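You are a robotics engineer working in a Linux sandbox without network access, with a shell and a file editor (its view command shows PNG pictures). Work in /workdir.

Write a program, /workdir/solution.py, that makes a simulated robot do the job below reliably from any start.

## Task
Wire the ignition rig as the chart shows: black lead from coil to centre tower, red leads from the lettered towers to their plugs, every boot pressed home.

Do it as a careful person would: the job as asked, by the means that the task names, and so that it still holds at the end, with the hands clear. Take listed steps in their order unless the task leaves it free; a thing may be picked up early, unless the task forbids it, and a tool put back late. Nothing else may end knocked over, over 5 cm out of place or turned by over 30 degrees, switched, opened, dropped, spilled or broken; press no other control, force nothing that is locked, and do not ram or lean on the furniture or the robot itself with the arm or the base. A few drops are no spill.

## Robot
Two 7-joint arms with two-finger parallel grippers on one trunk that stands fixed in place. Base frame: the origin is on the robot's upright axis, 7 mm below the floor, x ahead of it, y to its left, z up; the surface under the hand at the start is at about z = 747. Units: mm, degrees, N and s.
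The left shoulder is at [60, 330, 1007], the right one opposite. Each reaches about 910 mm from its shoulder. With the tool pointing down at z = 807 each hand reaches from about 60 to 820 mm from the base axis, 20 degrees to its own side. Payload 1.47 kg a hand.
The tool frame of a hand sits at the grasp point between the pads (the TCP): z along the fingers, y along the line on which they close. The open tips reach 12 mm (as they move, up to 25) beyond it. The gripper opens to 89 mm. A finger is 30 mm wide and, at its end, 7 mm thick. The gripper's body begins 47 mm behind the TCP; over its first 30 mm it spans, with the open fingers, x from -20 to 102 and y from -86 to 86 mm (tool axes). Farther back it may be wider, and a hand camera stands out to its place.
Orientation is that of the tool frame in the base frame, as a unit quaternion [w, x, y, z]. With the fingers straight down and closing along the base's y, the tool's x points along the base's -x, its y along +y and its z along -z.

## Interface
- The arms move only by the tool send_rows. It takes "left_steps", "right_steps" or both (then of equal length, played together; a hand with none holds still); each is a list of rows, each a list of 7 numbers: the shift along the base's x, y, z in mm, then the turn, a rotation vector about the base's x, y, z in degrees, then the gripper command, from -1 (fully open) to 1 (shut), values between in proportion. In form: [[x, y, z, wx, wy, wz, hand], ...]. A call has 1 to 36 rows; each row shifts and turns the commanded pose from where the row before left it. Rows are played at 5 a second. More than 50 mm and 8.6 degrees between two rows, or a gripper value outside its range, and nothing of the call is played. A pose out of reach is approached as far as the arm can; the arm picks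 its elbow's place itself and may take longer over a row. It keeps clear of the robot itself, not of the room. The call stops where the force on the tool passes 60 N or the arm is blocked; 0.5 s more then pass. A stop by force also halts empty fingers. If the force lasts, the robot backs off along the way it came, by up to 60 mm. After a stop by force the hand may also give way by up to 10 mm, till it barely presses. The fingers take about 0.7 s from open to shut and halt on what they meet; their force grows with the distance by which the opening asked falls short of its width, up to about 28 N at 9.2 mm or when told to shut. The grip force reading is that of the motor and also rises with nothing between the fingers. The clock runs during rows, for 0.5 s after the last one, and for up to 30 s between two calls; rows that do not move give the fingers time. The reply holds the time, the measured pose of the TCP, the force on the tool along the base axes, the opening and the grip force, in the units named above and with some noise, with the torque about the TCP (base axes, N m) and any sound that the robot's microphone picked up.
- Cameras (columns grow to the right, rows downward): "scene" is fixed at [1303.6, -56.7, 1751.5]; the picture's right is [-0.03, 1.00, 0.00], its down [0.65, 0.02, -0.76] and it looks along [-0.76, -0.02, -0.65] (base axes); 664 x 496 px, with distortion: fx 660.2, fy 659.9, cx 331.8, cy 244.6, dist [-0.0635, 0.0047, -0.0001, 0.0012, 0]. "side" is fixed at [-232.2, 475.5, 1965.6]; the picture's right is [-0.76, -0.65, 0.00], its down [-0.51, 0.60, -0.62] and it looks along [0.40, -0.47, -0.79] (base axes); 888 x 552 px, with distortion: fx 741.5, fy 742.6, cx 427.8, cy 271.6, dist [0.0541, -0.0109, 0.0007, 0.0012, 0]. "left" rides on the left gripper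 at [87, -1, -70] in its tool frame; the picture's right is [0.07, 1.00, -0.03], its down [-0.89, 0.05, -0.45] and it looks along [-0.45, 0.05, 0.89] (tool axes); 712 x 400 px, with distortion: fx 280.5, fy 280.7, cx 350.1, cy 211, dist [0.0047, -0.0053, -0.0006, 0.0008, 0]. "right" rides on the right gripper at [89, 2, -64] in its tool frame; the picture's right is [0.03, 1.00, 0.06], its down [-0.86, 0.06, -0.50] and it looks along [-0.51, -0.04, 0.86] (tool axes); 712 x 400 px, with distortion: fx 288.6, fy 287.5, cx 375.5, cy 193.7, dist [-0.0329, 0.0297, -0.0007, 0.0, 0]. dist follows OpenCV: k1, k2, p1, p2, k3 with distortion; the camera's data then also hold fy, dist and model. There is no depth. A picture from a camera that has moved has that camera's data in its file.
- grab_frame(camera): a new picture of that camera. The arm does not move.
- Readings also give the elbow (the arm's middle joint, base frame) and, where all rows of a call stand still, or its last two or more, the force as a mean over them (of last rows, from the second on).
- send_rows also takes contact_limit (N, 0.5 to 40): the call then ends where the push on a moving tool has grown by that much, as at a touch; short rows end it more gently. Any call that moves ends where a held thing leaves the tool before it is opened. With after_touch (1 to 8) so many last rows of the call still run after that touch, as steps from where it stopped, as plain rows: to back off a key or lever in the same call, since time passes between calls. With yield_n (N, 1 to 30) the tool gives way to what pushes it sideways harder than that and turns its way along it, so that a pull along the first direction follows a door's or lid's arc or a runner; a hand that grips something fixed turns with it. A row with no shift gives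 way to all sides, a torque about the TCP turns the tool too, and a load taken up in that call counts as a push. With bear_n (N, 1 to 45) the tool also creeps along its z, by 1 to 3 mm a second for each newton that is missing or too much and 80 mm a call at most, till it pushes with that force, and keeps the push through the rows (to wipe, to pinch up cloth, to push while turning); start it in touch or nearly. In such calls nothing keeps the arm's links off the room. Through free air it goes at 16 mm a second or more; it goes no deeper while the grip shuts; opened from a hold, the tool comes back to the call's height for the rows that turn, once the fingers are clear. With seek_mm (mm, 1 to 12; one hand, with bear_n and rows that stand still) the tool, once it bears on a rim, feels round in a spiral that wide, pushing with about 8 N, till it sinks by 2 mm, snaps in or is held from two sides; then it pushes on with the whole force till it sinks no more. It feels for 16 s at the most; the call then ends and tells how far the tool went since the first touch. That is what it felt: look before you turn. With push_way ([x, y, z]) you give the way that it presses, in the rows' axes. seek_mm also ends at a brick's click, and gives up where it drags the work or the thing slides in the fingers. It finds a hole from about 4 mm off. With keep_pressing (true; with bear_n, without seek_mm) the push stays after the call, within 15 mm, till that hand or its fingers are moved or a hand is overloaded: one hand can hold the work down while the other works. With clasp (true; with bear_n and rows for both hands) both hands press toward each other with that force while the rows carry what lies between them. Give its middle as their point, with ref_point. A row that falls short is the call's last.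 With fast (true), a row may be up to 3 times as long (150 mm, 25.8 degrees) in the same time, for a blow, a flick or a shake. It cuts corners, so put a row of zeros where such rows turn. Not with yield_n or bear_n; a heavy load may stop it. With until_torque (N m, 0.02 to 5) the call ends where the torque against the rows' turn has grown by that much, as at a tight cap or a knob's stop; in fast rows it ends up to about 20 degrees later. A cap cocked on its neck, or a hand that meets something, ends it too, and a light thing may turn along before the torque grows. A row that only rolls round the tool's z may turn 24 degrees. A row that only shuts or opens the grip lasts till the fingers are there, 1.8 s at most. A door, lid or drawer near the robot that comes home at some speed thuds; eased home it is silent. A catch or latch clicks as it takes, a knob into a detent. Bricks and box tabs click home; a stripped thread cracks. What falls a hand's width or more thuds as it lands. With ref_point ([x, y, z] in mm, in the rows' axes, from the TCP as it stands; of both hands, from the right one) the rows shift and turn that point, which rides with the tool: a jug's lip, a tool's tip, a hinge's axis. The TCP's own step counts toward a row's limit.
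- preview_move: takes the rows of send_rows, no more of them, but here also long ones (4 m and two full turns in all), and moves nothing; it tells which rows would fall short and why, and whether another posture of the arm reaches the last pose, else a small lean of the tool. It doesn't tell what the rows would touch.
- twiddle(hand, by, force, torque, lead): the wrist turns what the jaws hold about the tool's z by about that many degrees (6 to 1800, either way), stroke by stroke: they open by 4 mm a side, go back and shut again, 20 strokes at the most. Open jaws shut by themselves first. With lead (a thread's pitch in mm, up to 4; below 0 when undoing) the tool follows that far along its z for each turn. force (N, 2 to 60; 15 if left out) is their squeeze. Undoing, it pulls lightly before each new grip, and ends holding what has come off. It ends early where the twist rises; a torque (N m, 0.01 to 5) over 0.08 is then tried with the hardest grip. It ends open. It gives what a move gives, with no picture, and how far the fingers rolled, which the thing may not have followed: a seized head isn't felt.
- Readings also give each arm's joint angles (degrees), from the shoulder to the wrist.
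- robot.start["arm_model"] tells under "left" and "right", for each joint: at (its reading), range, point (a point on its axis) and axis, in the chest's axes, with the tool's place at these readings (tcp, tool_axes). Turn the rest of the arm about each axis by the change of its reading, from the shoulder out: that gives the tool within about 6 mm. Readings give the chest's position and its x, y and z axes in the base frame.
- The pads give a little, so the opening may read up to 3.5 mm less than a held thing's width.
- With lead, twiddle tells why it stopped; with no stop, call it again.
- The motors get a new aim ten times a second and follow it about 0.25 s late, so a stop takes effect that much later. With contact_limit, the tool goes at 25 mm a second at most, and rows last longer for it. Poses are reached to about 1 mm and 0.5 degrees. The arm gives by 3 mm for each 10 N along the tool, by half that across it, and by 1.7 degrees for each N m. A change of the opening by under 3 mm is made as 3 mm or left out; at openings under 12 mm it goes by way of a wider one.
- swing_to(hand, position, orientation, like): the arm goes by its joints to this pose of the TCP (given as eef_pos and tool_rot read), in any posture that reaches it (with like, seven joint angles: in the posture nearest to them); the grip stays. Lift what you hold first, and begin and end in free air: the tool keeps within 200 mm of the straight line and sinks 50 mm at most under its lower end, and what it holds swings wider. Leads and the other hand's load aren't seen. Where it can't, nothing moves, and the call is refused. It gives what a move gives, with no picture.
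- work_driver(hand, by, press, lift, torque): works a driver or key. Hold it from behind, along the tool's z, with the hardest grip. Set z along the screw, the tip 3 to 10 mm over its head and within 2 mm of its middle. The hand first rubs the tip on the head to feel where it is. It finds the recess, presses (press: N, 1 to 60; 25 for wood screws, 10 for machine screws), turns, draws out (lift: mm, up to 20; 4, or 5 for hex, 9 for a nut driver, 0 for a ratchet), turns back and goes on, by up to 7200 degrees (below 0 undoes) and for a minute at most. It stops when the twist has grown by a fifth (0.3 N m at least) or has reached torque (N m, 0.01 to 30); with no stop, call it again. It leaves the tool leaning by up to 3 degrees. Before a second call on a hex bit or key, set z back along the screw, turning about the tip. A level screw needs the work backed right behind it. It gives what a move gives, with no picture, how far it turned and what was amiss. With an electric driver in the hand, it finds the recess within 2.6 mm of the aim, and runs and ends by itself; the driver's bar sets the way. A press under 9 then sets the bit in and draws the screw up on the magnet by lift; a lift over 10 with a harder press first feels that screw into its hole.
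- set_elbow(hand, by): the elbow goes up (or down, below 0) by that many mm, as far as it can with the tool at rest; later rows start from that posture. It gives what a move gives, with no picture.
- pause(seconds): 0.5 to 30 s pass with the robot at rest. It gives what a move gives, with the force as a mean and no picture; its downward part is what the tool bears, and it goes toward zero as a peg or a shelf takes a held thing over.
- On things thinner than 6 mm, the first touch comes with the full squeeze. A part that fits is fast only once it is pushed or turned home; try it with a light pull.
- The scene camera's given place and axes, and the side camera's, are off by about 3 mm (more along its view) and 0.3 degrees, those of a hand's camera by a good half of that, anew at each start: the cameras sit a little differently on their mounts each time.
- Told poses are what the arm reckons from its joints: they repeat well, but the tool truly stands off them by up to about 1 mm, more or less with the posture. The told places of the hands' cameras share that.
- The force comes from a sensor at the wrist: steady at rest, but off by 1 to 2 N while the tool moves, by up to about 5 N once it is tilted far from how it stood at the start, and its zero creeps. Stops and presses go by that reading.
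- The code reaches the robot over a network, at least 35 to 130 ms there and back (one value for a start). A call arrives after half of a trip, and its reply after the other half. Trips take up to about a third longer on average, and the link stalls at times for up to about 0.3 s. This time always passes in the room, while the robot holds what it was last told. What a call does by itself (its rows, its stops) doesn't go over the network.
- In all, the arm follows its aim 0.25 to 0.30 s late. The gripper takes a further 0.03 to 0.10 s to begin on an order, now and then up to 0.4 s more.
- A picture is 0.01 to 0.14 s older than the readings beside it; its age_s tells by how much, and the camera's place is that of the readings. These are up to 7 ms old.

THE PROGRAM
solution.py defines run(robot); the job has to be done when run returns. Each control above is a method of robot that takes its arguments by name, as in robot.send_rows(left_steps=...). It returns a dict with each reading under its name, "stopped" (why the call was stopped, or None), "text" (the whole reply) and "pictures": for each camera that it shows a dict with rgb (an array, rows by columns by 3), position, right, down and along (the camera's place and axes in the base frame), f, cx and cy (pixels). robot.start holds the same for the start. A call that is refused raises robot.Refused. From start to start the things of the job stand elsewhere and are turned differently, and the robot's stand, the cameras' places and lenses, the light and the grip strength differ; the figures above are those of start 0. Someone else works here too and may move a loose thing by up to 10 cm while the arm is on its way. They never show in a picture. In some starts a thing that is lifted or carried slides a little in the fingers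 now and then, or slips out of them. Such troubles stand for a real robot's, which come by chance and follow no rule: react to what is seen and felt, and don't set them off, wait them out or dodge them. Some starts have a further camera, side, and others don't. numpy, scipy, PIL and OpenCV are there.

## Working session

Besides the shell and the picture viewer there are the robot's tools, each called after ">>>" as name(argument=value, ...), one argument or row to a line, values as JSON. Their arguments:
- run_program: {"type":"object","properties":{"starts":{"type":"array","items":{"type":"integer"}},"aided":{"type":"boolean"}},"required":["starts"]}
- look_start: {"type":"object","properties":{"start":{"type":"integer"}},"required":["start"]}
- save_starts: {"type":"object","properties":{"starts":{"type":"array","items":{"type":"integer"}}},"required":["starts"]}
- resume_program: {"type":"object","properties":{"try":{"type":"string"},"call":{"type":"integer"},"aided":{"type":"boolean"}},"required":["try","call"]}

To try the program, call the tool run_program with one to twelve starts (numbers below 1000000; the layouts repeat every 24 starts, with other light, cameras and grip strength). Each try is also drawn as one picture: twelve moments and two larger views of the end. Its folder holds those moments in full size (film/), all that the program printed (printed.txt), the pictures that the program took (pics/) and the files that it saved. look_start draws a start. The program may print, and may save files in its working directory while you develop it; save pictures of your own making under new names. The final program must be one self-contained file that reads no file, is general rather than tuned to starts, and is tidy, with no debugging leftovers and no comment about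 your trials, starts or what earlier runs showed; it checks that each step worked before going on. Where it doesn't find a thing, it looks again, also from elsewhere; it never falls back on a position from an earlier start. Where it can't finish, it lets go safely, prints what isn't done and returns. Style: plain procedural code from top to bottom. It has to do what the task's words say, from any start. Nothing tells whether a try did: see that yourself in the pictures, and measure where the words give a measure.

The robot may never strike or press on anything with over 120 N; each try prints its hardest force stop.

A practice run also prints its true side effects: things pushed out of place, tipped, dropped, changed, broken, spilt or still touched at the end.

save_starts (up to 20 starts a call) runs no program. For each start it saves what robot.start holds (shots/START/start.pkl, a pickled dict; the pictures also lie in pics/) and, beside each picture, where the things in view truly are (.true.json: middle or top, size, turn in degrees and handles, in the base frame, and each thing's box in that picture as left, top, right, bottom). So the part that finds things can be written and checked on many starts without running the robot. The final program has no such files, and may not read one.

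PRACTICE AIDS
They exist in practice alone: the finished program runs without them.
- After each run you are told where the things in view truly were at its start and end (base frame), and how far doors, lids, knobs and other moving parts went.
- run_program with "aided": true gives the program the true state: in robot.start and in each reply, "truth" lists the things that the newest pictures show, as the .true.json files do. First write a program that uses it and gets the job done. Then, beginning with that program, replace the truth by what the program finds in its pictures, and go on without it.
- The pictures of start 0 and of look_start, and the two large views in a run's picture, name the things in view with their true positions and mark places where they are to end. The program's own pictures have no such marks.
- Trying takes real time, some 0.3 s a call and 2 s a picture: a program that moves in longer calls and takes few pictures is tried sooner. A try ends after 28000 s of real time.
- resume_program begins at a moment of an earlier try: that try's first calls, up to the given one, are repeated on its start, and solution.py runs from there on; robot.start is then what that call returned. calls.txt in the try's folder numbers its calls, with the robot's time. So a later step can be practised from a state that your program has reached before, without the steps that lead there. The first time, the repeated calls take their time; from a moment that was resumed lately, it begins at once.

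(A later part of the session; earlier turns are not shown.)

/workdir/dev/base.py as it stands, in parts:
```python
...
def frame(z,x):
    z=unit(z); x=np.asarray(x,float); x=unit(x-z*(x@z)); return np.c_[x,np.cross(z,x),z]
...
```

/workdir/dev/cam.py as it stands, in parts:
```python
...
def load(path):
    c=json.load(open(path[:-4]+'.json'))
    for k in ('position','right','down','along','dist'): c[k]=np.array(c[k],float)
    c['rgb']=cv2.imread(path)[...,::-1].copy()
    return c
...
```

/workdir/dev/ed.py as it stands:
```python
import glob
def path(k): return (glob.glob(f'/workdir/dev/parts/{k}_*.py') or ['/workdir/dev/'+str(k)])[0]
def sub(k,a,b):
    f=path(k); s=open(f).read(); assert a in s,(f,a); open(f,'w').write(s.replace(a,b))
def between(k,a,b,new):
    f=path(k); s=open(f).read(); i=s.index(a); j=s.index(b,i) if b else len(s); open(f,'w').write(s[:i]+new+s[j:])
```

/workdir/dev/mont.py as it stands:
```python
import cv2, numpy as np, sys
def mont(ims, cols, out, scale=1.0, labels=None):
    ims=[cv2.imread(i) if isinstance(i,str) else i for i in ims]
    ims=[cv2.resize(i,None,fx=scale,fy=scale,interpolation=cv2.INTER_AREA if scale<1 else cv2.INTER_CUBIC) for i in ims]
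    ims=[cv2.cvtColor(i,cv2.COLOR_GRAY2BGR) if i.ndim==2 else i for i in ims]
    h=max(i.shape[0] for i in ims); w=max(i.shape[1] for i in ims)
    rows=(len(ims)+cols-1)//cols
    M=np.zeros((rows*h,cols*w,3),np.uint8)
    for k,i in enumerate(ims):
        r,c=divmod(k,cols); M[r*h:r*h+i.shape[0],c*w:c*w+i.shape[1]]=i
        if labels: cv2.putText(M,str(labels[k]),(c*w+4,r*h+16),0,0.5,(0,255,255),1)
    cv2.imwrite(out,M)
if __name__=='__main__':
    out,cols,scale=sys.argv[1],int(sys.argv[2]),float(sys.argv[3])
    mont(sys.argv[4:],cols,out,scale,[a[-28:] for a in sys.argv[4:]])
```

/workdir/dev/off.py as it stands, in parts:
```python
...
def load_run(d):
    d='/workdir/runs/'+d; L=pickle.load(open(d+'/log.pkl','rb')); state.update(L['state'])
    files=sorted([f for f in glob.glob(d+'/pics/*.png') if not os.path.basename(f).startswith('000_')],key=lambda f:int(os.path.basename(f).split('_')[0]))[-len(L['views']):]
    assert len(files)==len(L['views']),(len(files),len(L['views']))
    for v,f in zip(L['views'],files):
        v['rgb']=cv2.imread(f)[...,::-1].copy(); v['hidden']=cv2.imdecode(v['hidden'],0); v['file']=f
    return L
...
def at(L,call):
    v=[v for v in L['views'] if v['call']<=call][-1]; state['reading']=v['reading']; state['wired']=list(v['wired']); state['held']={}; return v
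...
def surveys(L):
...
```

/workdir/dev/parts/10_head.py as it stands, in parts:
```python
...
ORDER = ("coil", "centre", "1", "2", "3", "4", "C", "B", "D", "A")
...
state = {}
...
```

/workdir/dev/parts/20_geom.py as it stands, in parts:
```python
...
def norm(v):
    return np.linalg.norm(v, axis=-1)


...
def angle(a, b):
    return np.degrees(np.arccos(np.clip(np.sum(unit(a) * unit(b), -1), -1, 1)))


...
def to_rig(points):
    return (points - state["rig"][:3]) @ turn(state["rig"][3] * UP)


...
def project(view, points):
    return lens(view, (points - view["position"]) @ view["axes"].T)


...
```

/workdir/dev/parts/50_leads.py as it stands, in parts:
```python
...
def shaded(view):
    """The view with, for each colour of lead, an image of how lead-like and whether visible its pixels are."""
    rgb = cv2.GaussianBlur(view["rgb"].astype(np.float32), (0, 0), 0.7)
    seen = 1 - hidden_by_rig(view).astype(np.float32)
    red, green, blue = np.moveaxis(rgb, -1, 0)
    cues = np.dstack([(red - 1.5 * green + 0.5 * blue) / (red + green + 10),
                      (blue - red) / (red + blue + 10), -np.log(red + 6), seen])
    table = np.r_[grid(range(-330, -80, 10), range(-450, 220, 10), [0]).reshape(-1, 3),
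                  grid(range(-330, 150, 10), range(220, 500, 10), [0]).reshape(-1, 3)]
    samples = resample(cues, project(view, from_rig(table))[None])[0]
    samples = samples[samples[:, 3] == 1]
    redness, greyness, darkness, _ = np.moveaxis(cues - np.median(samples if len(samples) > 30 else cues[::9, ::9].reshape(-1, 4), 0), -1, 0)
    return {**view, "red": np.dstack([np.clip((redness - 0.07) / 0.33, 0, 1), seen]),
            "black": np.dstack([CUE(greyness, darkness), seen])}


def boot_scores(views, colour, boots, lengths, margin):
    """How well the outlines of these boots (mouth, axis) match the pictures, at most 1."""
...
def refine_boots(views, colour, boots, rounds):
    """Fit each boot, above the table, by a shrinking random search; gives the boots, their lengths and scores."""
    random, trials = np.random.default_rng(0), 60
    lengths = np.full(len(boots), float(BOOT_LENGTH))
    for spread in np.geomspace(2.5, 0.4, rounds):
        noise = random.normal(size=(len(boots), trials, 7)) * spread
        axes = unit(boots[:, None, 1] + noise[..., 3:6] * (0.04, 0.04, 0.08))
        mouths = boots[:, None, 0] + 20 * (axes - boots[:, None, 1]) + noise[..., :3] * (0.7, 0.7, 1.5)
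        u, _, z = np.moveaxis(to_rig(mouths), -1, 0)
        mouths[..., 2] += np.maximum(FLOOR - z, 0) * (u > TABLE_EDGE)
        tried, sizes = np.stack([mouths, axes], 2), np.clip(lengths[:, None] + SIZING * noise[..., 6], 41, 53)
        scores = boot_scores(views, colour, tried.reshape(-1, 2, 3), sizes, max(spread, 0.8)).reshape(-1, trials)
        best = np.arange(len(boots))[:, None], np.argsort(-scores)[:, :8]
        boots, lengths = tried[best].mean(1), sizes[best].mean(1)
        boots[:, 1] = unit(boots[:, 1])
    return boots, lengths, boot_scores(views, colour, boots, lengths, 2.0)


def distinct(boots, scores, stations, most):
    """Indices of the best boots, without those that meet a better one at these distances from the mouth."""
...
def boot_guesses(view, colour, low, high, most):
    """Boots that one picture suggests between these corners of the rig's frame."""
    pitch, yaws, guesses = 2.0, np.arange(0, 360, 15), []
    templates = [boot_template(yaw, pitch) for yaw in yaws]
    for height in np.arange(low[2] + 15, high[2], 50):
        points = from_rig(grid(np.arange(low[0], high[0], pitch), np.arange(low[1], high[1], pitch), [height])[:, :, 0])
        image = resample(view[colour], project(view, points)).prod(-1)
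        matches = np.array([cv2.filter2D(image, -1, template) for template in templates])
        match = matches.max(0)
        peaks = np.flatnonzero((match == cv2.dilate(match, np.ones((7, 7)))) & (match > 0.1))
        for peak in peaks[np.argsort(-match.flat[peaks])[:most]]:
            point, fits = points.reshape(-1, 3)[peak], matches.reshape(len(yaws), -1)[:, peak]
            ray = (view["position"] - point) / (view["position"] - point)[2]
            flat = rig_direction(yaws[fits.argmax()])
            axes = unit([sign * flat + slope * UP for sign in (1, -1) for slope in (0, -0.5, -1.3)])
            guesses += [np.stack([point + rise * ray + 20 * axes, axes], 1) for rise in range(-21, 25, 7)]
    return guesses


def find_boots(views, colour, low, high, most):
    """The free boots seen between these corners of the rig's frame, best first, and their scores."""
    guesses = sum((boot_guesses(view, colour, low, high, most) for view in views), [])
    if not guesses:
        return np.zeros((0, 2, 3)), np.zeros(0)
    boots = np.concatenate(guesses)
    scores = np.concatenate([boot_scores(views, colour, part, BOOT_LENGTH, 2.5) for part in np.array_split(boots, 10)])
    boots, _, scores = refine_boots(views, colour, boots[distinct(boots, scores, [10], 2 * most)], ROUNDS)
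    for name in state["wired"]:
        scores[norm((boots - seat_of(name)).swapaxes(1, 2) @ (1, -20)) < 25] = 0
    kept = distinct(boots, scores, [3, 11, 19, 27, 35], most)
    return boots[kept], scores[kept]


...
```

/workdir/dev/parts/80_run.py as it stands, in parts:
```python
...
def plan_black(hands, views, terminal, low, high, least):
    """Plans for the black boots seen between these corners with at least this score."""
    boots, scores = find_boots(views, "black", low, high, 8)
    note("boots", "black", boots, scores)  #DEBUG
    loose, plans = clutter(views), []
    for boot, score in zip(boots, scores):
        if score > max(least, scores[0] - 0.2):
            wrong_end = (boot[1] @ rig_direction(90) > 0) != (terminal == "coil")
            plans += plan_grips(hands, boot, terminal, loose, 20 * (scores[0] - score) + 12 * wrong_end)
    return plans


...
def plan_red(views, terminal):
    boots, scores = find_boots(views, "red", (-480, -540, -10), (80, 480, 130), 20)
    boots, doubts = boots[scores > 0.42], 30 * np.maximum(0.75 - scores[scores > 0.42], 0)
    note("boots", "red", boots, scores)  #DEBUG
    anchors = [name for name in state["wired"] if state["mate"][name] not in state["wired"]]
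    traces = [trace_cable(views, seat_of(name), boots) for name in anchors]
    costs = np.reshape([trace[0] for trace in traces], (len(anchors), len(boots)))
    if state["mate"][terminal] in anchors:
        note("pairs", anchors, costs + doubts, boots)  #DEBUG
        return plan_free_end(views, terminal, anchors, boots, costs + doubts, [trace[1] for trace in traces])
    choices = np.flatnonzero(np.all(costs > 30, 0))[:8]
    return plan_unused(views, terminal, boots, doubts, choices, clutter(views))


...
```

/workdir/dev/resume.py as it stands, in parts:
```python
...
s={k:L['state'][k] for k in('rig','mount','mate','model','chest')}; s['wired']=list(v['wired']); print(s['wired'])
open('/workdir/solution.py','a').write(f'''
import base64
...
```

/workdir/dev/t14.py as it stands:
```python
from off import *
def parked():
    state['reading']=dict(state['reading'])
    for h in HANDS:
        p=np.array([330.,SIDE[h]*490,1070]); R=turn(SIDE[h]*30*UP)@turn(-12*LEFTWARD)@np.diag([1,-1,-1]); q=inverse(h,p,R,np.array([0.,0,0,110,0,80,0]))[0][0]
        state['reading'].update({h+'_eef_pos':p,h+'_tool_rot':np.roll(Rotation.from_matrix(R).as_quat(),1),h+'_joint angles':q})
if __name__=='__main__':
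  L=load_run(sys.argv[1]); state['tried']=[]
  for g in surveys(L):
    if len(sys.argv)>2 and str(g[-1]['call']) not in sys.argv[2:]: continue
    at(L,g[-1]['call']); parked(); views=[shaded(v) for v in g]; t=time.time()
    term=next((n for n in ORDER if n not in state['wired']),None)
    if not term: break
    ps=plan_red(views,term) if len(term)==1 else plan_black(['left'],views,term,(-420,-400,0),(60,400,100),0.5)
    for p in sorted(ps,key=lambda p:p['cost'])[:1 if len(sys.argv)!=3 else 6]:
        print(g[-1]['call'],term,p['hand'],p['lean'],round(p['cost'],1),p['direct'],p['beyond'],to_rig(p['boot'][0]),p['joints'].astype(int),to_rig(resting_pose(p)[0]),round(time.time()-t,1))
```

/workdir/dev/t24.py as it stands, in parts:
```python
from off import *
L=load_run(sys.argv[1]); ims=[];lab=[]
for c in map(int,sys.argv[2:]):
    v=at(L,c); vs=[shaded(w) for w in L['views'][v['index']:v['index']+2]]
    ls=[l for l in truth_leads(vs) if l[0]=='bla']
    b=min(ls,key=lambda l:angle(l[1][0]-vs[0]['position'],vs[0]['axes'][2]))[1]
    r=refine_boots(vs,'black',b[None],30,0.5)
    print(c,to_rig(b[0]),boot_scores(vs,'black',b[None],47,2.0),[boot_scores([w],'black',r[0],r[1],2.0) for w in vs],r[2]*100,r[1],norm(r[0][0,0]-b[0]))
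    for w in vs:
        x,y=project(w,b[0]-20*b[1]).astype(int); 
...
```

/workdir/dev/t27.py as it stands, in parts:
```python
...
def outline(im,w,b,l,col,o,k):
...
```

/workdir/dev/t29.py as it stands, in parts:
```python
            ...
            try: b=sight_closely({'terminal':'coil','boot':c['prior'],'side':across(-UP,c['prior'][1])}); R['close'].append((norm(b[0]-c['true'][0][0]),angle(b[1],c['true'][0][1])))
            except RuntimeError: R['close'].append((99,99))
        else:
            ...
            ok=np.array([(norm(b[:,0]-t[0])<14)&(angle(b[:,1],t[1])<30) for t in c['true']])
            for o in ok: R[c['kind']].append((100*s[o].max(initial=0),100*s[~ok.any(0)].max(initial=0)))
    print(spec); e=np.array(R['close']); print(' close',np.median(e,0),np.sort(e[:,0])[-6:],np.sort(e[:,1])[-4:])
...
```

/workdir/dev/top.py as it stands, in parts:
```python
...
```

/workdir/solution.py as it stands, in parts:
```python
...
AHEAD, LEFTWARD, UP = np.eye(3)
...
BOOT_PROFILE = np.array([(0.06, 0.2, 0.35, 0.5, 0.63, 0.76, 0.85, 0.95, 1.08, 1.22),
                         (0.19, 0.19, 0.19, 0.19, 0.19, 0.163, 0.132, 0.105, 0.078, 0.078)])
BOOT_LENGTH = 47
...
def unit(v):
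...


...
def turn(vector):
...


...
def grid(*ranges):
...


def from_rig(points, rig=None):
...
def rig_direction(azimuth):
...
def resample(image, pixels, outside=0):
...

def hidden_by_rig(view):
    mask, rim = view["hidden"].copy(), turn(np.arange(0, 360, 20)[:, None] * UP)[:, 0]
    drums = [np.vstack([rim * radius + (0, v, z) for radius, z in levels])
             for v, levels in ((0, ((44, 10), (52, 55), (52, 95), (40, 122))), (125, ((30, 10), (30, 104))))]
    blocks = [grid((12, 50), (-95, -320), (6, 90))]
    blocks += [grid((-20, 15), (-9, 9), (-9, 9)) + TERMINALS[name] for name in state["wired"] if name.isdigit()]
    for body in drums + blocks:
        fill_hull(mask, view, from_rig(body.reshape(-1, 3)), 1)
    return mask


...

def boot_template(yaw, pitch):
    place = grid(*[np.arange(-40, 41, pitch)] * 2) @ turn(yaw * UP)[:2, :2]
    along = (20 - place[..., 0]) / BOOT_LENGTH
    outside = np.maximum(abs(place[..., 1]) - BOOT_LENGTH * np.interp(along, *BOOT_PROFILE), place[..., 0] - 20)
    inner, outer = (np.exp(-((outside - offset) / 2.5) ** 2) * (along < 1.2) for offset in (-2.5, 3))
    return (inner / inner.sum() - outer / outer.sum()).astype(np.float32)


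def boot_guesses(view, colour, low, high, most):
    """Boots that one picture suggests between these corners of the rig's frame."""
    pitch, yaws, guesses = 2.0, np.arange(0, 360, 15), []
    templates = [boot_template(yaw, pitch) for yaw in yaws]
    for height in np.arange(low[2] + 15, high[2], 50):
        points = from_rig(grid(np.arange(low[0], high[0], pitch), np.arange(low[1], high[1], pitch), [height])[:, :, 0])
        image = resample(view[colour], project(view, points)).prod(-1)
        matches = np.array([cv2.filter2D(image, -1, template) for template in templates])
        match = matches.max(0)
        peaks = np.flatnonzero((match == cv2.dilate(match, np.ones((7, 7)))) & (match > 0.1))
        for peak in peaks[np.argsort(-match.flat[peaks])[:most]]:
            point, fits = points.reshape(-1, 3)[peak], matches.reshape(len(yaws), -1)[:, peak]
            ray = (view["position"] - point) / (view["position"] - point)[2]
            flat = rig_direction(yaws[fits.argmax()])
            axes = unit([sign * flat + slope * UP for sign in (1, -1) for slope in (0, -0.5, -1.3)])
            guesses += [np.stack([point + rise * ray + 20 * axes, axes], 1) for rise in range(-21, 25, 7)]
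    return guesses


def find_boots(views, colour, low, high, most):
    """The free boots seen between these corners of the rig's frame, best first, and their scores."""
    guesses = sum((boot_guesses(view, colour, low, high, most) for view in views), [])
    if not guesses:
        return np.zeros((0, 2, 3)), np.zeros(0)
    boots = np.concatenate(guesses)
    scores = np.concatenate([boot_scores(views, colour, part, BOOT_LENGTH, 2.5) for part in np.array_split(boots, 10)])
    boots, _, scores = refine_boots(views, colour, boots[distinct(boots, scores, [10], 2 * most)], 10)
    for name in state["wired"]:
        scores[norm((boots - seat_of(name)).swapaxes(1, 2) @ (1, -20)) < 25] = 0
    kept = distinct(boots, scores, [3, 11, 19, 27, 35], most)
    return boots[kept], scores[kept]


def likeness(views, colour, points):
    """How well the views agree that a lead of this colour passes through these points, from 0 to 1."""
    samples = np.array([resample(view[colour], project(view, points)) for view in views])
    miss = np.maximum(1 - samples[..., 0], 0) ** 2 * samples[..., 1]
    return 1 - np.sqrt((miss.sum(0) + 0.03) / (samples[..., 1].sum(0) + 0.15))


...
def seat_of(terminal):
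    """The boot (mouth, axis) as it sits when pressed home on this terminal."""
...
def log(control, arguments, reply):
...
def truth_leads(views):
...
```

```bash
cd /workdir/dev; sed -i "1s/.*/exec(open('off.py').read())/" t29.py; export OMP_NUM_THREADS=1; (python3 t29.py old,0,10,-99,3 old,1,14,6,3 c,1,14,6,3 > /tmp/o1 &  python3 t29.py a,1,14,6,3 b,1,14,6,3 a,1,14,6,2.2 > /tmp/o2; wait); cat /tmp/o1 /tmp/o2
```

```text
old,0,10,-99,3
 close [1.7 2.1] [ 8.1 11.6 12.2 13.3 99.  99. ] [ 8.8 11.8 99.  99. ]
  hang [64.  37.5] [0 0 0 0 0 0 0 0 0 0] [50 50 80 80 82 82] [-82 -82 -80 -80 -43 -40]
  survey [75.  38.5] [ 0  0  0  0 59 61 64 66 66 67] [55 55 55 55 56 56] [-56 -46 -45   0   8  10]
old,1,14,6,3
 close [1.6 1.7] [ 3.1  3.2  3.3  3.4 99.  99. ] [ 4.9  5.8 99.  99. ]
  hang [74.5 42.5] [ 0  0  0  0  0  0  0  0  0 42] [49 52 80 80 82 82] [-82 -82 -80 -80 -44 -44]
  survey [79.5 39.5] [ 0  0  0  0 62 64 66 68 72 73] [55 55 56 56 58 58] [-56 -55 -52   0  12  17]
c,1,14,6,3
 close [1.9 1.7] [ 2.9  3.   3.2  3.2 99.  99. ] [ 4.2  4.7 99.  99. ]
  hang [86.5 43. ] [0 0 0 0 0 0 0 0 0 0] [55 55 86 86 87 87] [-87 -87 -86 -86 -55 -55]
  survey [87.  41.5] [ 0  0  0  0 70 72 74 77 78 79] [56 56 59 59 71 71] [-55 -53 -50 -43  12  17]
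a,1,14,6,3
 close [2.1 1.8] [ 3.2  3.2  3.3  3.6 99.  99. ] [ 4.3  4.5 99.  99. ]
  hang [86. 42.] [0 0 0 0 0 0 0 0 0 0] [55 57 89 89 89 89] [-89 -89 -89 -89 -55 -49]
  survey [85.5 35.5] [ 0  0  0 68 72 72 74 75 77 77] [56 56 58 58 71 71] [-56 -49 -47  11  15  24]
b,1,14,6,3
 close [2.1 1.7] [ 3.1  3.5  4.   4.  99.  99. ] [ 4.8  5.3 99.  99. ]
  hang [88.5 43. ] [0 0 0 0 0 0 0 0 0 0] [53 57 90 90 90 90] [-90 -90 -90 -90 -57 -53]
  survey [88.5 38. ] [ 0  0  0  0 73 74 75 76 77 77] [57 57 58 58 78 78] [-53 -47 -41 -39   9  10]
a,1,14,6,2.2
 close [2.  1.7] [ 3.1  3.1  3.1  3.6 99.  99. ] [ 4.2  5.1 99.  99. ]
  hang [76.5 37. ] [0 0 0 0 0 0 0 0 0 0] [46 52 81 81 82 82] [-82 -82 -81 -81 -52 -46]
  survey [75.  34.5] [ 0  0  0 57 59 60 63 64 64 66] [52 52 54 54 61 61] [-52 -46 -39  10  14  20]
```

```bash
cd /workdir/dev; python3 - <<'E'
from ed import *
sub('t29.py',"except RuntimeError: R","except RuntimeError: print('close',c['run'],c['call'],to_rig(c['prior'][0]),to_rig(c['true'][0][0])); R")
sub('t29.py',"            for o in ok:","            if not ok.any(1).all() or s[~ok.any(0)].max(initial=0)>.6: print(c['kind'],c['run'],c['call'],[to_rig(t[0]).astype(int) for t in c['true']],to_rig(b[:3,0]).astype(int).tolist(),(100*s[:3]).astype(int))\n            for o in ok:")
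E
OMP_NUM_THREADS=1 python3 t29.py c,1,14,6,3
```

```text
close 012_start13 481 [-93.  -89.6 172.2] [ -2.6  -3.2 134.5]
close 012_start13 504 [-95.5 -77.  193.9] [ -2.6  -3.2 134.5]
hang 012_start21 94 [array([-303,  -88,   88])] [[-306, -80, 65], [-302, -97, 110], [-21, -175, 45]] [55 45 42]
hang 012_start21 99 [array([-205, -109,   80]), array([-222, -107,   80])] [[-214, -96, 46], [-70, -130, 7], [-338, -85, 6]] [86 38 37]
hang 012_start21 154 [array([-307,  -82,   86])] [[-308, -74, 64], [-23, -174, 47], [-305, -93, 108]] [49 44 40]
hang 012_start21 159 [array([-207, -107,   79]), array([-222, -105,   80])] [[-214, -94, 45], [-72, -129, 6], [-338, -85, 6]] [87 37 37]
survey 012_start21 63 [array([-73, -83,  10]), array([-82, 244,   9])] [[-81, 243, 6], [-74, -16, 13], [-23, -166, 44]] [90 43 41]
survey 013_start133 61 [array([-107,  -79,   10]), array([-116,  270,   10])] [[-114, 269, 9], [-105, -78, 13], [-53, 178, 6]] [88 83 71]
hang 013_start141 92 [array([-299,  -89,   80])] [[-302, -85, 64], [-20, -174, 47], [-66, -140, 10]] [53 44 43]
hang 013_start141 154 [array([-305,  -89,   91])] [[-18, -175, 46], [-50, -168, 11], [-337, -80, 6]] [45 44 37]
hang 013_start141 160 [array([-195, -112,   85])] [[-195, -113, 88], [-19, -174, 46], [-52, -168, 8]] [55 45 42]
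hang 013_start141 290 [array([-113,  -99,   85])] [[-18, -174, 45], [-119, -81, 101], [-109, -98, 82]] [44 41 41]
survey 013_start141 61 [array([-73, -85,   7]), array([-82, 243,   8])] [[-82, 242, 8], [-8, -168, 55], [-53, -91, 33]] [78 53 37]
hang 017_start261 93 [array([-296,  -91,   85])] [[-340, -82, 3], [-18, -172, 35], [-54, -169, 13]] [41 40 39]
survey 017_start261 64 [array([-74, -83,   9]), array([-83, 244,   7])] [[-82, 244, 7], [-28, -169, 42], [-4, -167, 8]] [80 55 38]
survey 017_start261 139 [array([-266,   -9,    9]), array([-157,  300,   11])] [[-156, 299, 8], [-20, -185, 30], [-40, -136, 28]] [83 50 33]
c,1,14,6,3
 close [1.9 1.7] [ 2.9  3.   3.2  3.2 99.  99. ] [ 4.2  4.7 99.  99. ]
  hang [86.5 43. ] [0 0 0 0 0 0 0 0 0 0] [55 55 86 86 87 87] [-87 -87 -86 -86 -55 -55]
  survey [87.  41.5] [ 0  0  0  0 70 72 74 77 78 79] [56 56 59 59 71 71] [-55 -53 -50 -43  12  17]
```

```bash
cd /workdir/dev; python3 - <<'E'
from ed import *
sub(50,'CUE(greyness, darkness)','np.clip((greyness - 0.03) / 0.2, 0, 0.55) + np.clip(darkness / 3, 0, 0.6)')
sub(50,'2 * most)], ROUNDS)','2 * most)], 14)')
sub(50,'SIZING * ','')
sub(50,'FLOOR - z','6 - z')
sub('t24.py',',30,0.5)',',30)')
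E
python3 t24.py 013_start141 160 290 154
```

```text
160 [-195.7 -112.7   85.7] [0.5] [array([0.8]), array([0.9])] [88.8] [41.1] 3.391163893931601
290 [-113.1  -99.6   85.5] [0.2] [array([0.1]), array([0.8])] [50.] [41.2] 5.4083797014510235
154 [-305.4  -89.8   92. ] [0.1] [array([0.6]), array([0.1])] [31.1] [41.1] 12.55747499660993
```

View /workdir/v/a.png

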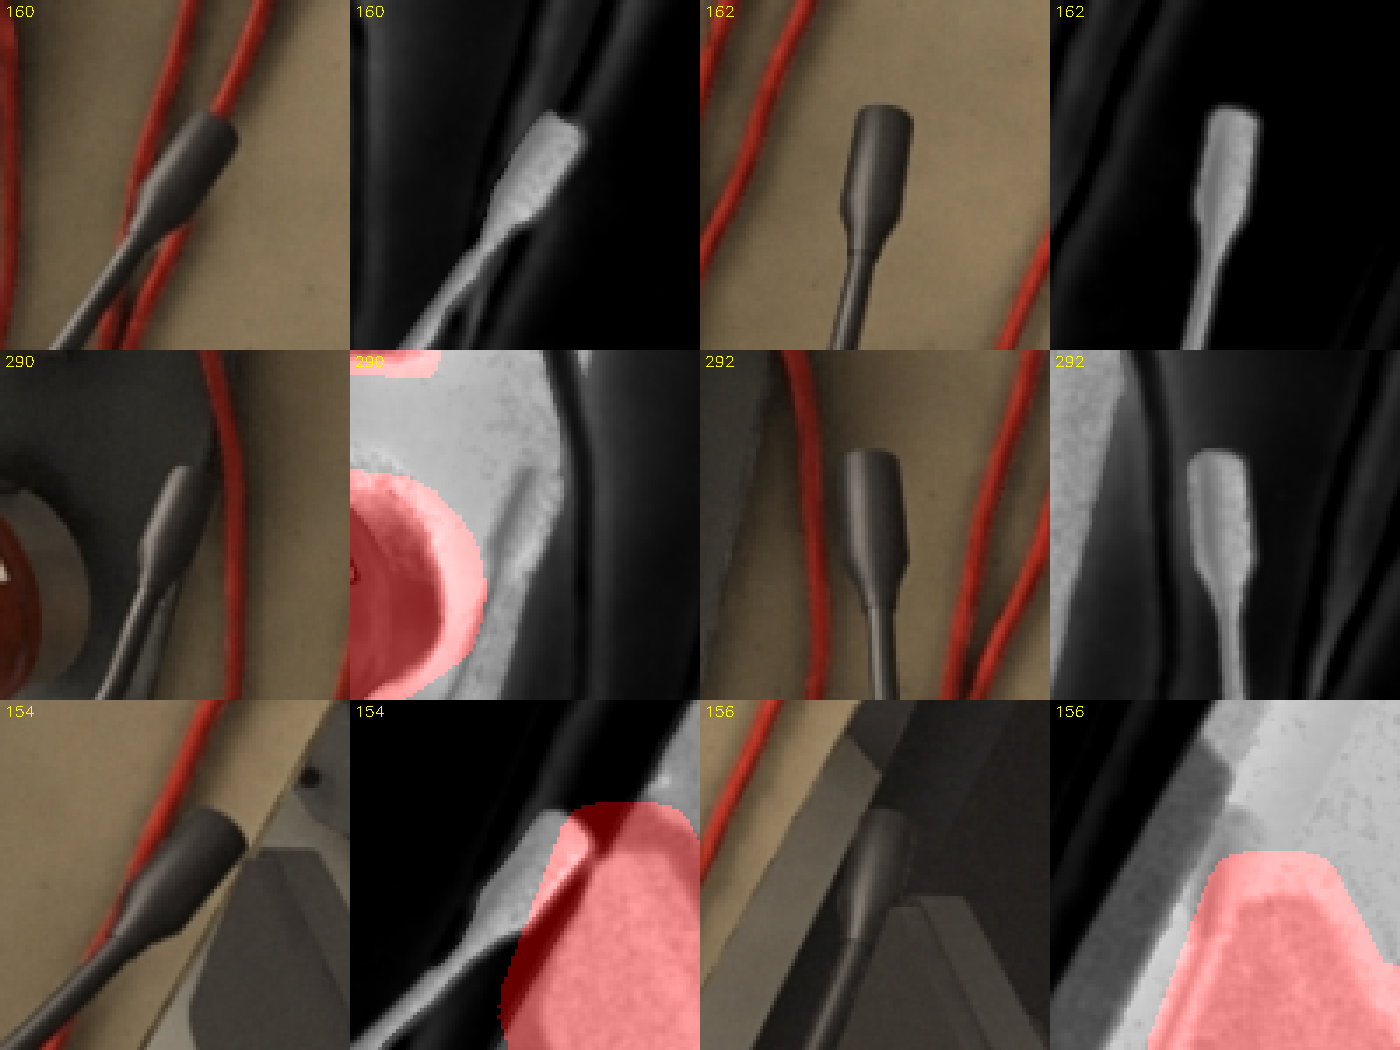

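```bash
cd /workdir/dev; python3 - <<'E'
from ed import *
sub(50,'''    boots, _, scores = refine_boots(views, colour, boots[distinct(boots, scores, [10], 2 * most)], 14)
''','''    for count in (2 * most, most):
        boots, _, scores = refine_boots(views, colour, boots[distinct(boots, scores, [10], count)], 12)
''')
sub(50,'41, 53','40, 53')
E
OMP_NUM_THREADS=1 python3 t29.py c,1,14,6,3
```

```text
close 012_start13 481 [-93.  -89.6 172.2] [ -2.6  -3.2 134.5]
close 012_start13 504 [-95.5 -77.  193.9] [ -2.6  -3.2 134.5]
hang 012_start21 94 [array([-303,  -88,   88])] [[-306, -80, 65], [-302, -96, 108], [-23, -174, 49]] [56 46 41]
hang 012_start21 99 [array([-205, -109,   80]), array([-222, -107,   80])] [[-214, -96, 45], [-56, -167, 20], [-45, -130, 29]] [88 47 36]
hang 012_start21 154 [array([-307,  -82,   86])] [[-303, -45, 64], [-60, -146, 6], [-47, -132, 33]] [49 46 36]
hang 012_start21 159 [array([-207, -107,   79]), array([-222, -105,   80])] [[-214, -94, 45], [-54, -167, 15], [-338, -84, 6]] [89 47 37]
survey 012_start21 63 [array([-73, -83,  10]), array([-82, 244,   9])] [[-81, 243, 6], [-23, -168, 46], [-69, -137, 20]] [91 43 43]
survey 013_start133 61 [array([-107,  -79,   10]), array([-116,  270,   10])] [[-114, 269, 9], [-105, -77, 13], [-53, 177, 6]] [88 84 72]
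hang 013_start141 154 [array([-305,  -89,   91])] [[-52, -168, 15], [-19, -174, 48], [-337, -80, 6]] [44 43 39]
hang 013_start141 160 [array([-195, -112,   85])] [[-195, -114, 88], [-18, -175, 44], [-338, -79, 6]] [57 46 35]
hang 013_start141 217 [array([-302,  -92,   92])] [[-58, -167, 24], [-295, -73, 106], [-338, -80, 6]] [52 47 38]
hang 013_start141 290 [array([-113,  -99,   85])] [[-120, -81, 102], [-18, -174, 46], [-51, -167, 12]] [46 44 41]
survey 013_start141 61 [array([-73, -85,   7]), array([-82, 243,   8])] [[-82, 242, 9], [-8, -168, 53], [-51, -350, 6]] [78 50 46]
hang 017_start261 93 [array([-296,  -91,   85])] [[-19, -170, 32], [-340, -82, 4], [-68, -139, 7]] [43 41 38]
survey 017_start261 64 [array([-74, -83,   9]), array([-83, 244,   7])] [[-83, 244, 7], [-31, -168, 42], [-5, -166, 9]] [80 57 40]
survey 017_start261 139 [array([-266,   -9,    9]), array([-157,  300,   11])] [[-156, 299, 9], [-22, -183, 31], [-4, -175, 7]] [82 52 35]
survey 017_start261 173 [array([-258,  -12,    9]), array([-156,  300,   11])] [[-157, 299, 10], [-24, -179, 35], [-36, -151, 28]] [83 58 34]
c,1,14,6,3
 close [2.  1.6] [ 3.2  3.2  3.3  3.4 99.  99. ] [ 4.2  4.4 99.  99. ]
  hang [87. 43.] [0 0 0 0 0 0 0 0 0 0] [56 57 88 88 89 89] [-89 -89 -88 -88 -57 -56]
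  survey [87. 37.] [ 0  0  0  0  0 70 73 74 77 78] [58 58 58 58 72 72] [-58 -57 -52 -50 -43  12]
```

```bash
cd /workdir/dev; cat > t30.py <<'E'
exec(open('off.py').read())
cases=pickle.load(open('/tmp/black.pkl','rb'))
for c in cases:
    if (c['run'][9:],c['call']) not in (('141',160),('261',139),('261',173),('261',64),('141',61)): continue
    state.update(c['st']); state['wired']=c['views'][0]['wired']; vs=[shaded(v) for v in c['views']]
    lo,hi=((-330,-220,0),(-40,100,160)) if c['kind']=='hang' else ((-420,-400,0),(60,400,100))
    b=np.concatenate(sum((boot_guesses(v,'black',lo,hi,8) for v in vs),[])); s=boot_scores(vs,'black',b,47,2.5); t=c['true'][0]
    k=distinct(b,s,[10],200); near=[(i,int(100*s[j]),int(norm(b[j,0]-t[0])),int(angle(b[j,1],t[1]))) for i,j in enumerate(k) if norm(b[j,0]-t[0])<15]
    r=refine_boots(vs,'black',t[None],12)
    print(c['call'],len(b),near,int(100*s[k[15]]),'true',r[2]*100,r[1],[int(100*boot_scores([v],'black',r[0],r[1],2.)[0]) for v in vs])
E
python3 t30.py
```

```text
160 2016 [(0, 37, 9, 52), (2, 30, 6, 52), (183, 5, 13, 53)] 22 true [89.1] [40.] [82, 87]
61 4032 [] 27 true [-5.7] [47.7] [-7, -13, 9, 2, -7, -15]
64 3360 [] 27 true [1.9] [47.] [5, 6, -4, -5, 7]
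139 3360 [] 26 true [82.2] [40.] [77, 77, 76, 75, 0]
173 4032 [] 25 true [82.3] [40.] [78, 0, 77, 77, 75, 73]
```

```bash
cd /workdir/dev; cat > t31.py <<'E'
exec(open('off.py').read())
cases=pickle.load(open('/tmp/black.pkl','rb')); ims=[];lab=[]
for c in cases:
    if (c['run'][9:],c['call']) not in (('141',160),('261',139)): continue
    state.update(c['st']); state['wired']=c['views'][0]['wired']; vs=[shaded(v) for v in c['views']]
    lo,hi=((-330,-220,0),(-40,100,160)) if c['kind']=='hang' else ((-420,-400,0),(60,400,100))
    for v in vs[:2]:
        im=np.uint8(np.clip(np.dstack([v['black'].prod(-1)*200]*3),0,255))
        for g in boot_guesses(v,'black',lo,hi,8)[3::7]:
            p=project(v,np.array([g[0,0],g[0,0]-40*g[0,1]])).astype(int); cv2.line(im,tuple(p[0].tolist()),tuple(p[1].tolist()),(0,0,255),1)
        ims.append(im); lab.append(str(v['call']))
mont(ims,2,'../v/a.png',1,lab)
E
python3 t31.py
```

```text
(no output)
```

View /workdir/v/a.png

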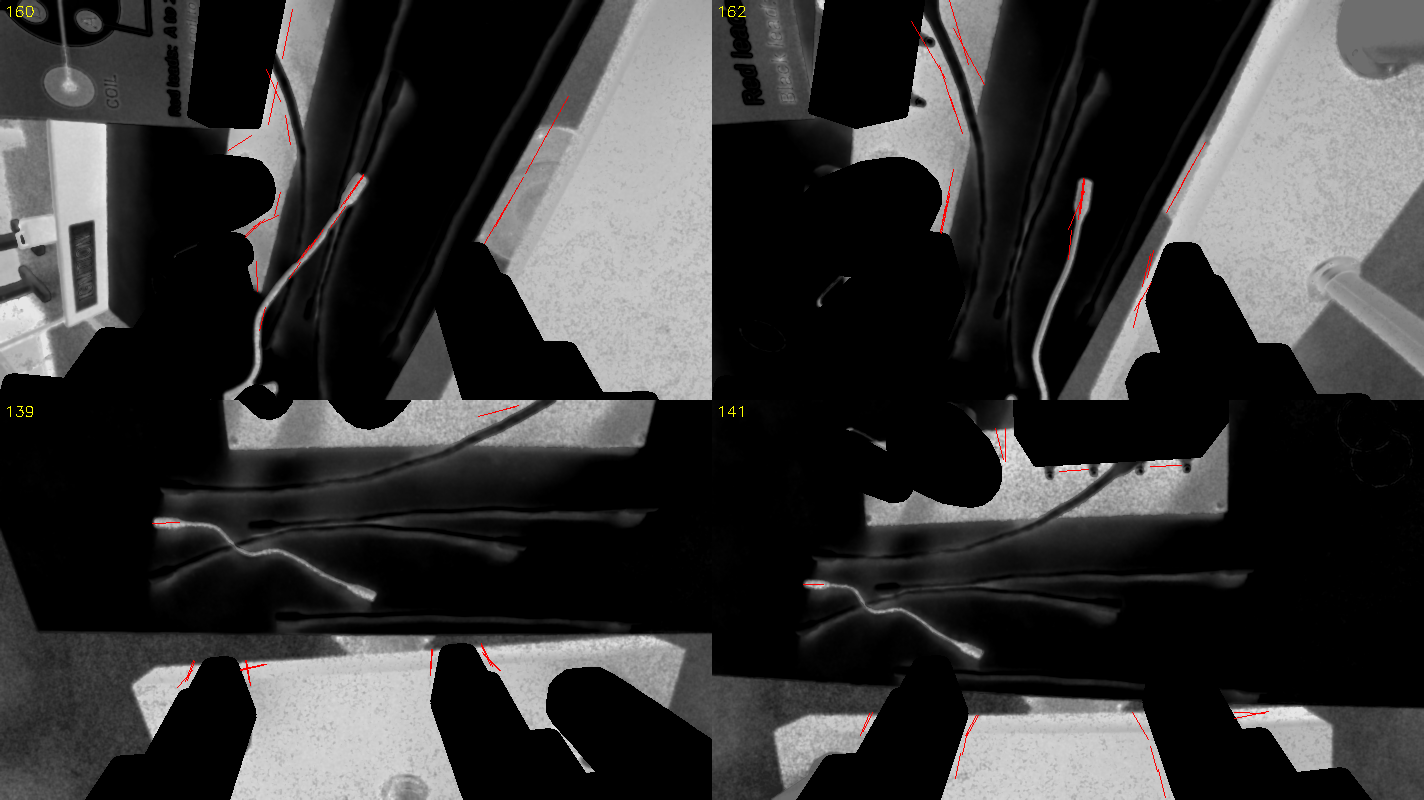

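```bash
cd /workdir/dev; python3 - <<'E'
from ed import *
between(50,'def boot_template','def find_boots','''def boot_template(yaw, pitch):
    """Two filters that answer to the left and the right half of a boot's outline."""
    place = grid(*[np.arange(-40, 41, pitch)] * 2) @ turn(yaw * UP)[:2, :2]
    along = (20 - place[..., 0]) / BOOT_LENGTH
    outside = np.maximum(abs(place[..., 1]) - BOOT_LENGTH * np.interp(along, *BOOT_PROFILE), place[..., 0] - 20)
    halves = np.array([side * place[..., 1] > 0 for side in (1, -1)]) & (along < 1.2)
    inner, outer = (np.exp(-((outside - offset) / 2.5) ** 2) * halves for offset in (-2.5, 3))
    return (2 * inner / inner.sum() - 2 * outer / outer.sum()).astype(np.float32)


def boot_guesses(view, colour, low, high, most):
    """Boots that one picture suggests between these corners of the rig's frame."""
    pitch, yaws, guesses = 2.0, np.arange(0, 360, 15), []
    templates = [boot_template(yaw, pitch) for yaw in yaws]
    us, vs = np.arange(low[0], high[0], pitch), np.arange(low[1], high[1], pitch)
    for height in np.arange(low[2] + 15, high[2], 50):
        points = from_rig(grid(us, vs, [height])[:, :, 0])
        image, seen = cv2.split(resample(view[colour], project(view, points)))
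        matches = np.array([np.minimum(*[cv2.filter2D(image, -1, half) for half in halves]) for halves in templates])
        match = matches.max(0) * seen
        peaks = np.flatnonzero((match == cv2.dilate(match, np.ones((7, 7)))) & (match > 0.1))
        for peak in peaks[np.argsort(-match.flat[peaks])[:most]]:
            point, fits = points.reshape(-1, 3)[peak], matches.reshape(len(yaws), -1)[:, peak]
            ray = (view["position"] - point) / (view["position"] - point)[2]
            flat = rig_direction(yaws[fits.argmax()])
            axes = unit([sign * flat + slope * ray for sign in (1, -1) for slope in (0, -0.5, -1.2)])
            guesses += [np.stack([point + rise * ray + 20 * axes, axes], 1) for rise in range(-21, 25, 7)]
    return guesses


''')
sub(50,'distinct(boots, scores, [10], count)','distinct(boots, scores, [0], count)')
E
cat > t32.py <<'E'
exec(open('off.py').read())
if sys.argv[1]=='old':
    s=open('/workdir/solution.py').read(); exec(s[s.index('def hidden_by_rig'):s.index('def likeness')])
R=[];F=[];t0=time.time()
for d in sorted(os.path.basename(os.path.dirname(f)) for f in glob.glob('../runs/017*/log.pkl')):
    L=load_run(d)
    for g in surveys(L)[1:12]:
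        at(L,g[-1]['call']); vs=[shaded(v) for v in g]
        b,s=find_boots(vs,'red',(-480,-540,-10),(80,480,130),20)
        T=[l[1] for l in truth_leads(g) if l[0]=='red' and all(norm(l[1][0]-seat_of(n)[0])>15 for n in state['wired']) and to_rig(l[1][0])[2]>-30]
        if not T: continue
        ok=np.array([(norm(b[:,0]-t[0])<14)&(angle(b[:,1],t[1])<30) for t in T])
        for o,t in zip(ok,T): R.append((100*s[o].max(initial=0),norm(b[o,0]-t[0]).min(initial=14)))
        F+=list(100*s[~ok.any(0)])
R=np.array(R);F=np.array(F); print(sys.argv[1],len(R),np.median(R,0),[(R[:,0]<k).sum() for k in(42,55,65,75)],'false',[(F>k).sum() for k in(42,55,65,75)],int(time.time()-t0))
E
export OMP_NUM_THREADS=1; (python3 t29.py c,1,14,6,3 | grep -v 012_start; python3 t32.py old) & python3 t32.py new; wait
```

```text
survey 013_start133 61 [array([-107,  -79,   10]), array([-116,  270,   10])] [[-114, 269, 9], [-105, -77, 13], [-53, 177, 6]] [88 84 72]
hang 013_start141 154 [array([-305,  -89,   91])] [[-52, -176, 18], [-337, -80, 6], [-306, -81, 74]] [46 39 31]
survey 013_start141 61 [array([-73, -85,   7]), array([-82, 243,   8])] [[-82, 242, 9], [-34, -146, 47], [-5, -158, 25]] [78 55 43]
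hang 017_start261 93 [array([-296,  -91,   85])] [[-57, -176, 27], [-339, -82, 6], [-19, -170, 33]] [45 43 43]
survey 017_start261 64 [array([-74, -83,   9]), array([-83, 244,   7])] [[-83, 244, 7], [-30, -173, 43], [7, -186, 6]] [81 63 45]
c,1,14,6,3
 close [2.  1.7] [ 2.9  3.1  3.2  3.2 99.  99. ] [ 4.4  4.4 99.  99. ]
  hang [87.5 43.5] [ 0  0  0  0  0  0 43 47 49 54] [53 56 88 88 88 88] [-88 -88 -88 -50 -46 -45]
  survey [87.  20.5] [ 0  0  0 70 73 74 77 78 78 79] [64 64 67 67 72 72] [-67 -63 -55  12  16  18]
old 365 [74.7  2.4] [np.int64(5), np.int64(35), np.int64(73), np.int64(184)] false [np.int64(130), np.int64(9), np.int64(0), np.int64(0)] 302
new 365 [82.   2.3] [np.int64(24), np.int64(31), np.int64(52), np.int64(98)] false [np.int64(140), np.int64(17), np.int64(0), np.int64(0)] 539
```

```bash
cd /workdir/dev; python3 - <<'E'
from ed import *
sub(50,'''    for count in (2 * most, most):
        boots, _, scores = refine_boots(views, colour, boots[distinct(boots, scores, [0], count)], 12)
''','''    for count in (3 * most, most):
        boots, _, scores = refine_boots(views, colour, boots[distinct(boots, scores, [ST], count)], 10)
''')
sub(50,'''        matches = np.array([np.minimum(*[cv2.filter2D(image, -1, half) for half in halves]) for halves in templates])
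''','''        matches = np.array([[cv2.filter2D(image, -1, half) for half in halves] for halves in templates])
        matches = MIX * matches.min(1) + (1 - MIX) * matches.max(1)
''')
sub('t32.py',"R=[];F=[]","ST,MIX=map(float,sys.argv[2:4])\nR=[];F=[]")
sub('t32.py',"[1:12]","[1:12:2]")
sub('t32.py',"        F+=","        for o,t in zip(ok,T):\n            if s[o].max(initial=0)<.42: print(d[9:],g[-1]['call'],to_rig(t[0]).astype(int),int(100*refine_boots(vs,'red',t[None],12)[2][0]),end='; ')\n        F+=")
sub('t32.py',"[(R[:,0]<k).sum()","[int((R[:,0]<k).sum())"); sub('t32.py',"[(F>k).sum()","[int((F>k).sum())")
E
export OMP_NUM_THREADS=1; (python3 t32.py new 10 0.75 >/tmp/o1;python3 t32.py old 10 0.5 >>/tmp/o1) & python3 t32.py new 0 0.75; python3 t32.py new 10 0.5;  wait; cat /tmp/o1
```

```text
251 254 [-193   46   10] 53; 260 258 [-296  175   16] 30; 260 258 [-278  217   12] 47; 260 356 [-284  229   11] 21; 261 217 [  -4 -237   70] 50; 261 376 [  -4 -238   68] 53; 262 407 [-274  157    9] 63; new 200 [82.2  2.3] [7, 12, 26, 56] false [86, 13, 1, 0] 326
Still running in the background as job /tmp/bash_jobs.1000/c3dbe228f5d1 (pid 5760).
```

```bash
sleep 45; cat /tmp/bash_jobs.1000/c3dbe228f5d1/stdout | tail -n +2
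```

```text
260 258 [-296  175   16] 30; 260 356 [-284  229   11] 21; 261 147 [  -4 -237   70] 49; new 200 [82.2  2.3] [3, 8, 26, 55] false [92, 15, 1, 0] 300
251 254 [-193   46   10] 53; 260 258 [-296  175   16] 30; 260 356 [-284  229   11] 21; 261 217 [  -4 -237   70] 50; 261 376 [  -4 -238   68] 53; new 200 [82.2  2.3] [5, 12, 25, 54] false [90, 14, 0, 0] 323
260 258 [-296  175   16] 26; 260 356 [-284  229   11] 10; old 200 [74.8  2.4] [2, 17, 40, 100] false [72, 3, 0, 0] 167
```

```bash
cd /workdir/dev; python3 - <<'E'
from ed import *
sub(50,'[ST]','[10]')
sub(50,'''        matches = np.array([[cv2.filter2D(image, -1, half) for half in halves] for halves in templates])
        matches = MIX * matches.min(1) + (1 - MIX) * matches.max(1)
''','''        matches = np.array([cv2.filter2D(image, -1, template) for template in templates])
''')
between(50,'def boot_template','def boot_guesses','''def boot_template(yaw, pitch):
    place = grid(*[np.arange(-40, 41, pitch)] * 2) @ turn(yaw * UP)[:2, :2]
    along = (20 - place[..., 0]) / BOOT_LENGTH
    outside = np.maximum(abs(place[..., 1]) - BOOT_LENGTH * np.interp(along, *BOOT_PROFILE), place[..., 0] - 20)
    inner, outer = (np.exp(-((outside - offset) / 2.5) ** 2) * (along < 1.2) for offset in (-2.5, 3))
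    return (inner / inner.sum() - outer / outer.sum()).astype(np.float32)


''')
sub(80,'boots[scores > 0.42], 30 * np.maximum(0.75 - scores[scores > 0.42], 0)','boots[scores > 0.46], 30 * np.maximum(0.8 - scores[scores > 0.46], 0)')
sub(80,'low, high, 8)','low, high, 12)')
sub('t29.py','),8)','),12)')
E
export OMP_NUM_THREADS=1; python3 t29.py c,1,14,6,3 | grep -v 012_start & python3 top.py 3 017_start253 66 165 210 246 290 380; wait
```

```text
survey 013_start133 61 [array([-107,  -79,   10]), array([-116,  270,   10])] [[-114, 269, 9], [-105, -77, 13], [-53, 178, 6]] [88 84 73]
hang 013_start141 154 [array([-305,  -89,   91])] [[-55, -167, 23], [-20, -174, 48], [-337, -80, 6]] [44 43 38]
hang 013_start141 217 [array([-302,  -92,   92])] [[-55, -169, 21], [-20, -173, 49], [-300, -99, 114]] [44 42 42]
survey 013_start141 61 [array([-73, -85,   7]), array([-82, 243,   8])] [[-82, 242, 9], [-14, -161, 58], [-69, 170, 7]] [78 51 47]
hang 017_start261 93 [array([-296,  -91,   85])] [[-21, -176, 49], [-340, -82, 3], [-55, -187, 9]] [43 41 40]
survey 017_start261 64 [array([-74, -83,   9]), array([-83, 244,   7])] [[-83, 243, 8], [-21, -174, 48], [4, -189, 14]] [80 53 44]
c,1,14,6,3
 close [2.1 1.7] [ 3.1  3.2  3.5  3.7 99.  99. ] [ 4.9  5.3 99.  99. ]
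  hang [87.5 44. ] [ 0  0  0  0  0  0  0 41 47 54] [51 56 88 88 88 88] [-88 -88 -88 -88 -44 -44]
  survey [87. 51.] [ 0  0  0 70 73 74 77 78 78 79] [57 57 57 57 73 73] [-55 -53 -51  11  15  18]
```

View /workdir/v/a.png

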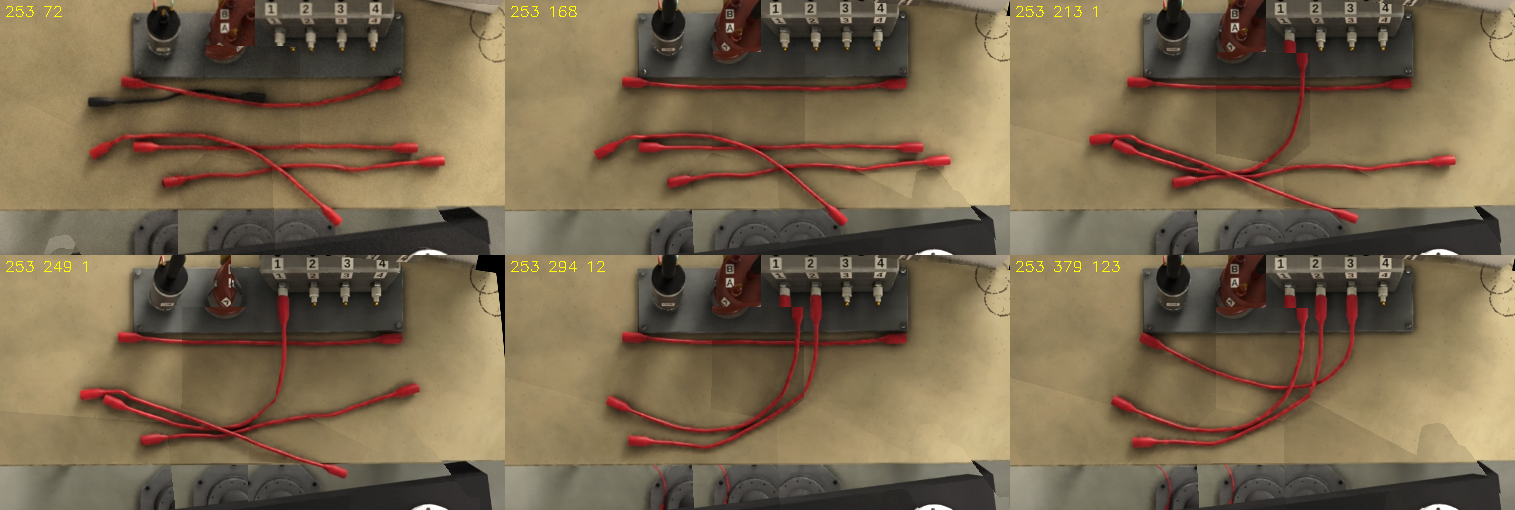

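```bash
cd /workdir/dev; cat > t33.py <<'E'
exec(open('off.py').read()); exec(open('t14.py').read().split('if __name__')[0].split('\n',1)[1])
L=load_run(sys.argv[1]); state['tried']=[]
pg=plan_grips
def plan_grips(hands,boot,terminal,loose,extra=0.,beyond=0):
    ps=pg(hands,boot,terminal,loose,extra,beyond)
    print('  ',to_rig(boot[0]).astype(int),'x',round(extra),'b',beyond,[(p['hand'][0],p['lean'],int(p['cost']),int(p['direct'])) for p in sorted(ps,key=lambda p:p['cost'])[:3]]); return ps
for g in surveys(L):
    if str(g[-1]['call']) not in sys.argv[2:]: continue
    at(L,g[-1]['call']); parked(); views=[shaded(v) for v in g]
    term=next((n for n in ORDER if n not in state['wired'] and len(n)==1),None); print(g[-1]['call'],term); plan_red(views,term)
E
python3 t33.py 017_start253 168 213
```

```text
168 1
   [-221  267    9] x 46 b 0 [('r', 85, 48, 1), ('l', 85, 48, 1), ('r', 70, 49, 1)]
   [-276  124    9] x 48 b 0 [('r', 85, 49, 1), ('l', 85, 49, 1), ('l', 70, 50, 1)]
   [-73 214  10] x 36 b 0 [('r', 85, 43, 1), ('l', 85, 43, 1), ('r', 70, 44, 1)]
   [ -74 -349    8] x 6 b 0 [('r', 85, 17, 1), ('r', 70, 17, 1), ('r', 55, 20, 1)]
   [-204 -382    8] x 15 b 0 [('r', 85, 17, 1), ('r', 70, 17, 1), ('r', 55, 19, 1)]
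   [-229 -434    8] x 18 b 0 [('r', 85, 21, 1), ('r', 70, 21, 1), ('r', 55, 23, 1)]
   [-355 -229    8] x -25 b 0 [('r', 85, -18, 1), ('r', 70, -17, 1), ('r', 55, -14, 1)]
   [-203  183   10] x 46 b 0 [('r', 85, 49, 1), ('l', 85, 49, 1), ('l', 70, 50, 1)]
213 2
   [-348 -244   -5] x 18 b 0 []
   [-73 214   9] x 36 b 0 [('r', 85, 43, 1), ('l', 85, 43, 1), ('r', 70, 44, 1)]
   [ -74 -349    8] x 6 b 0 [('r', 70, 16, 1), ('r', 85, 16, 1), ('r', 55, 20, 1)]
   [-228 -435    8] x 18 b 0 [('r', 70, 21, 1), ('r', 85, 22, 1), ('r', 55, 23, 1)]
   [-276  124    9] x 48 b 0 [('r', 85, 51, 1), ('l', 85, 51, 1), ('l', 70, 52, 1)]
   [-189  288    9] x 52 b 0 [('l', 85, 54, 1), ('r', 85, 54, 1), ('l', 70, 54, 1)]
```

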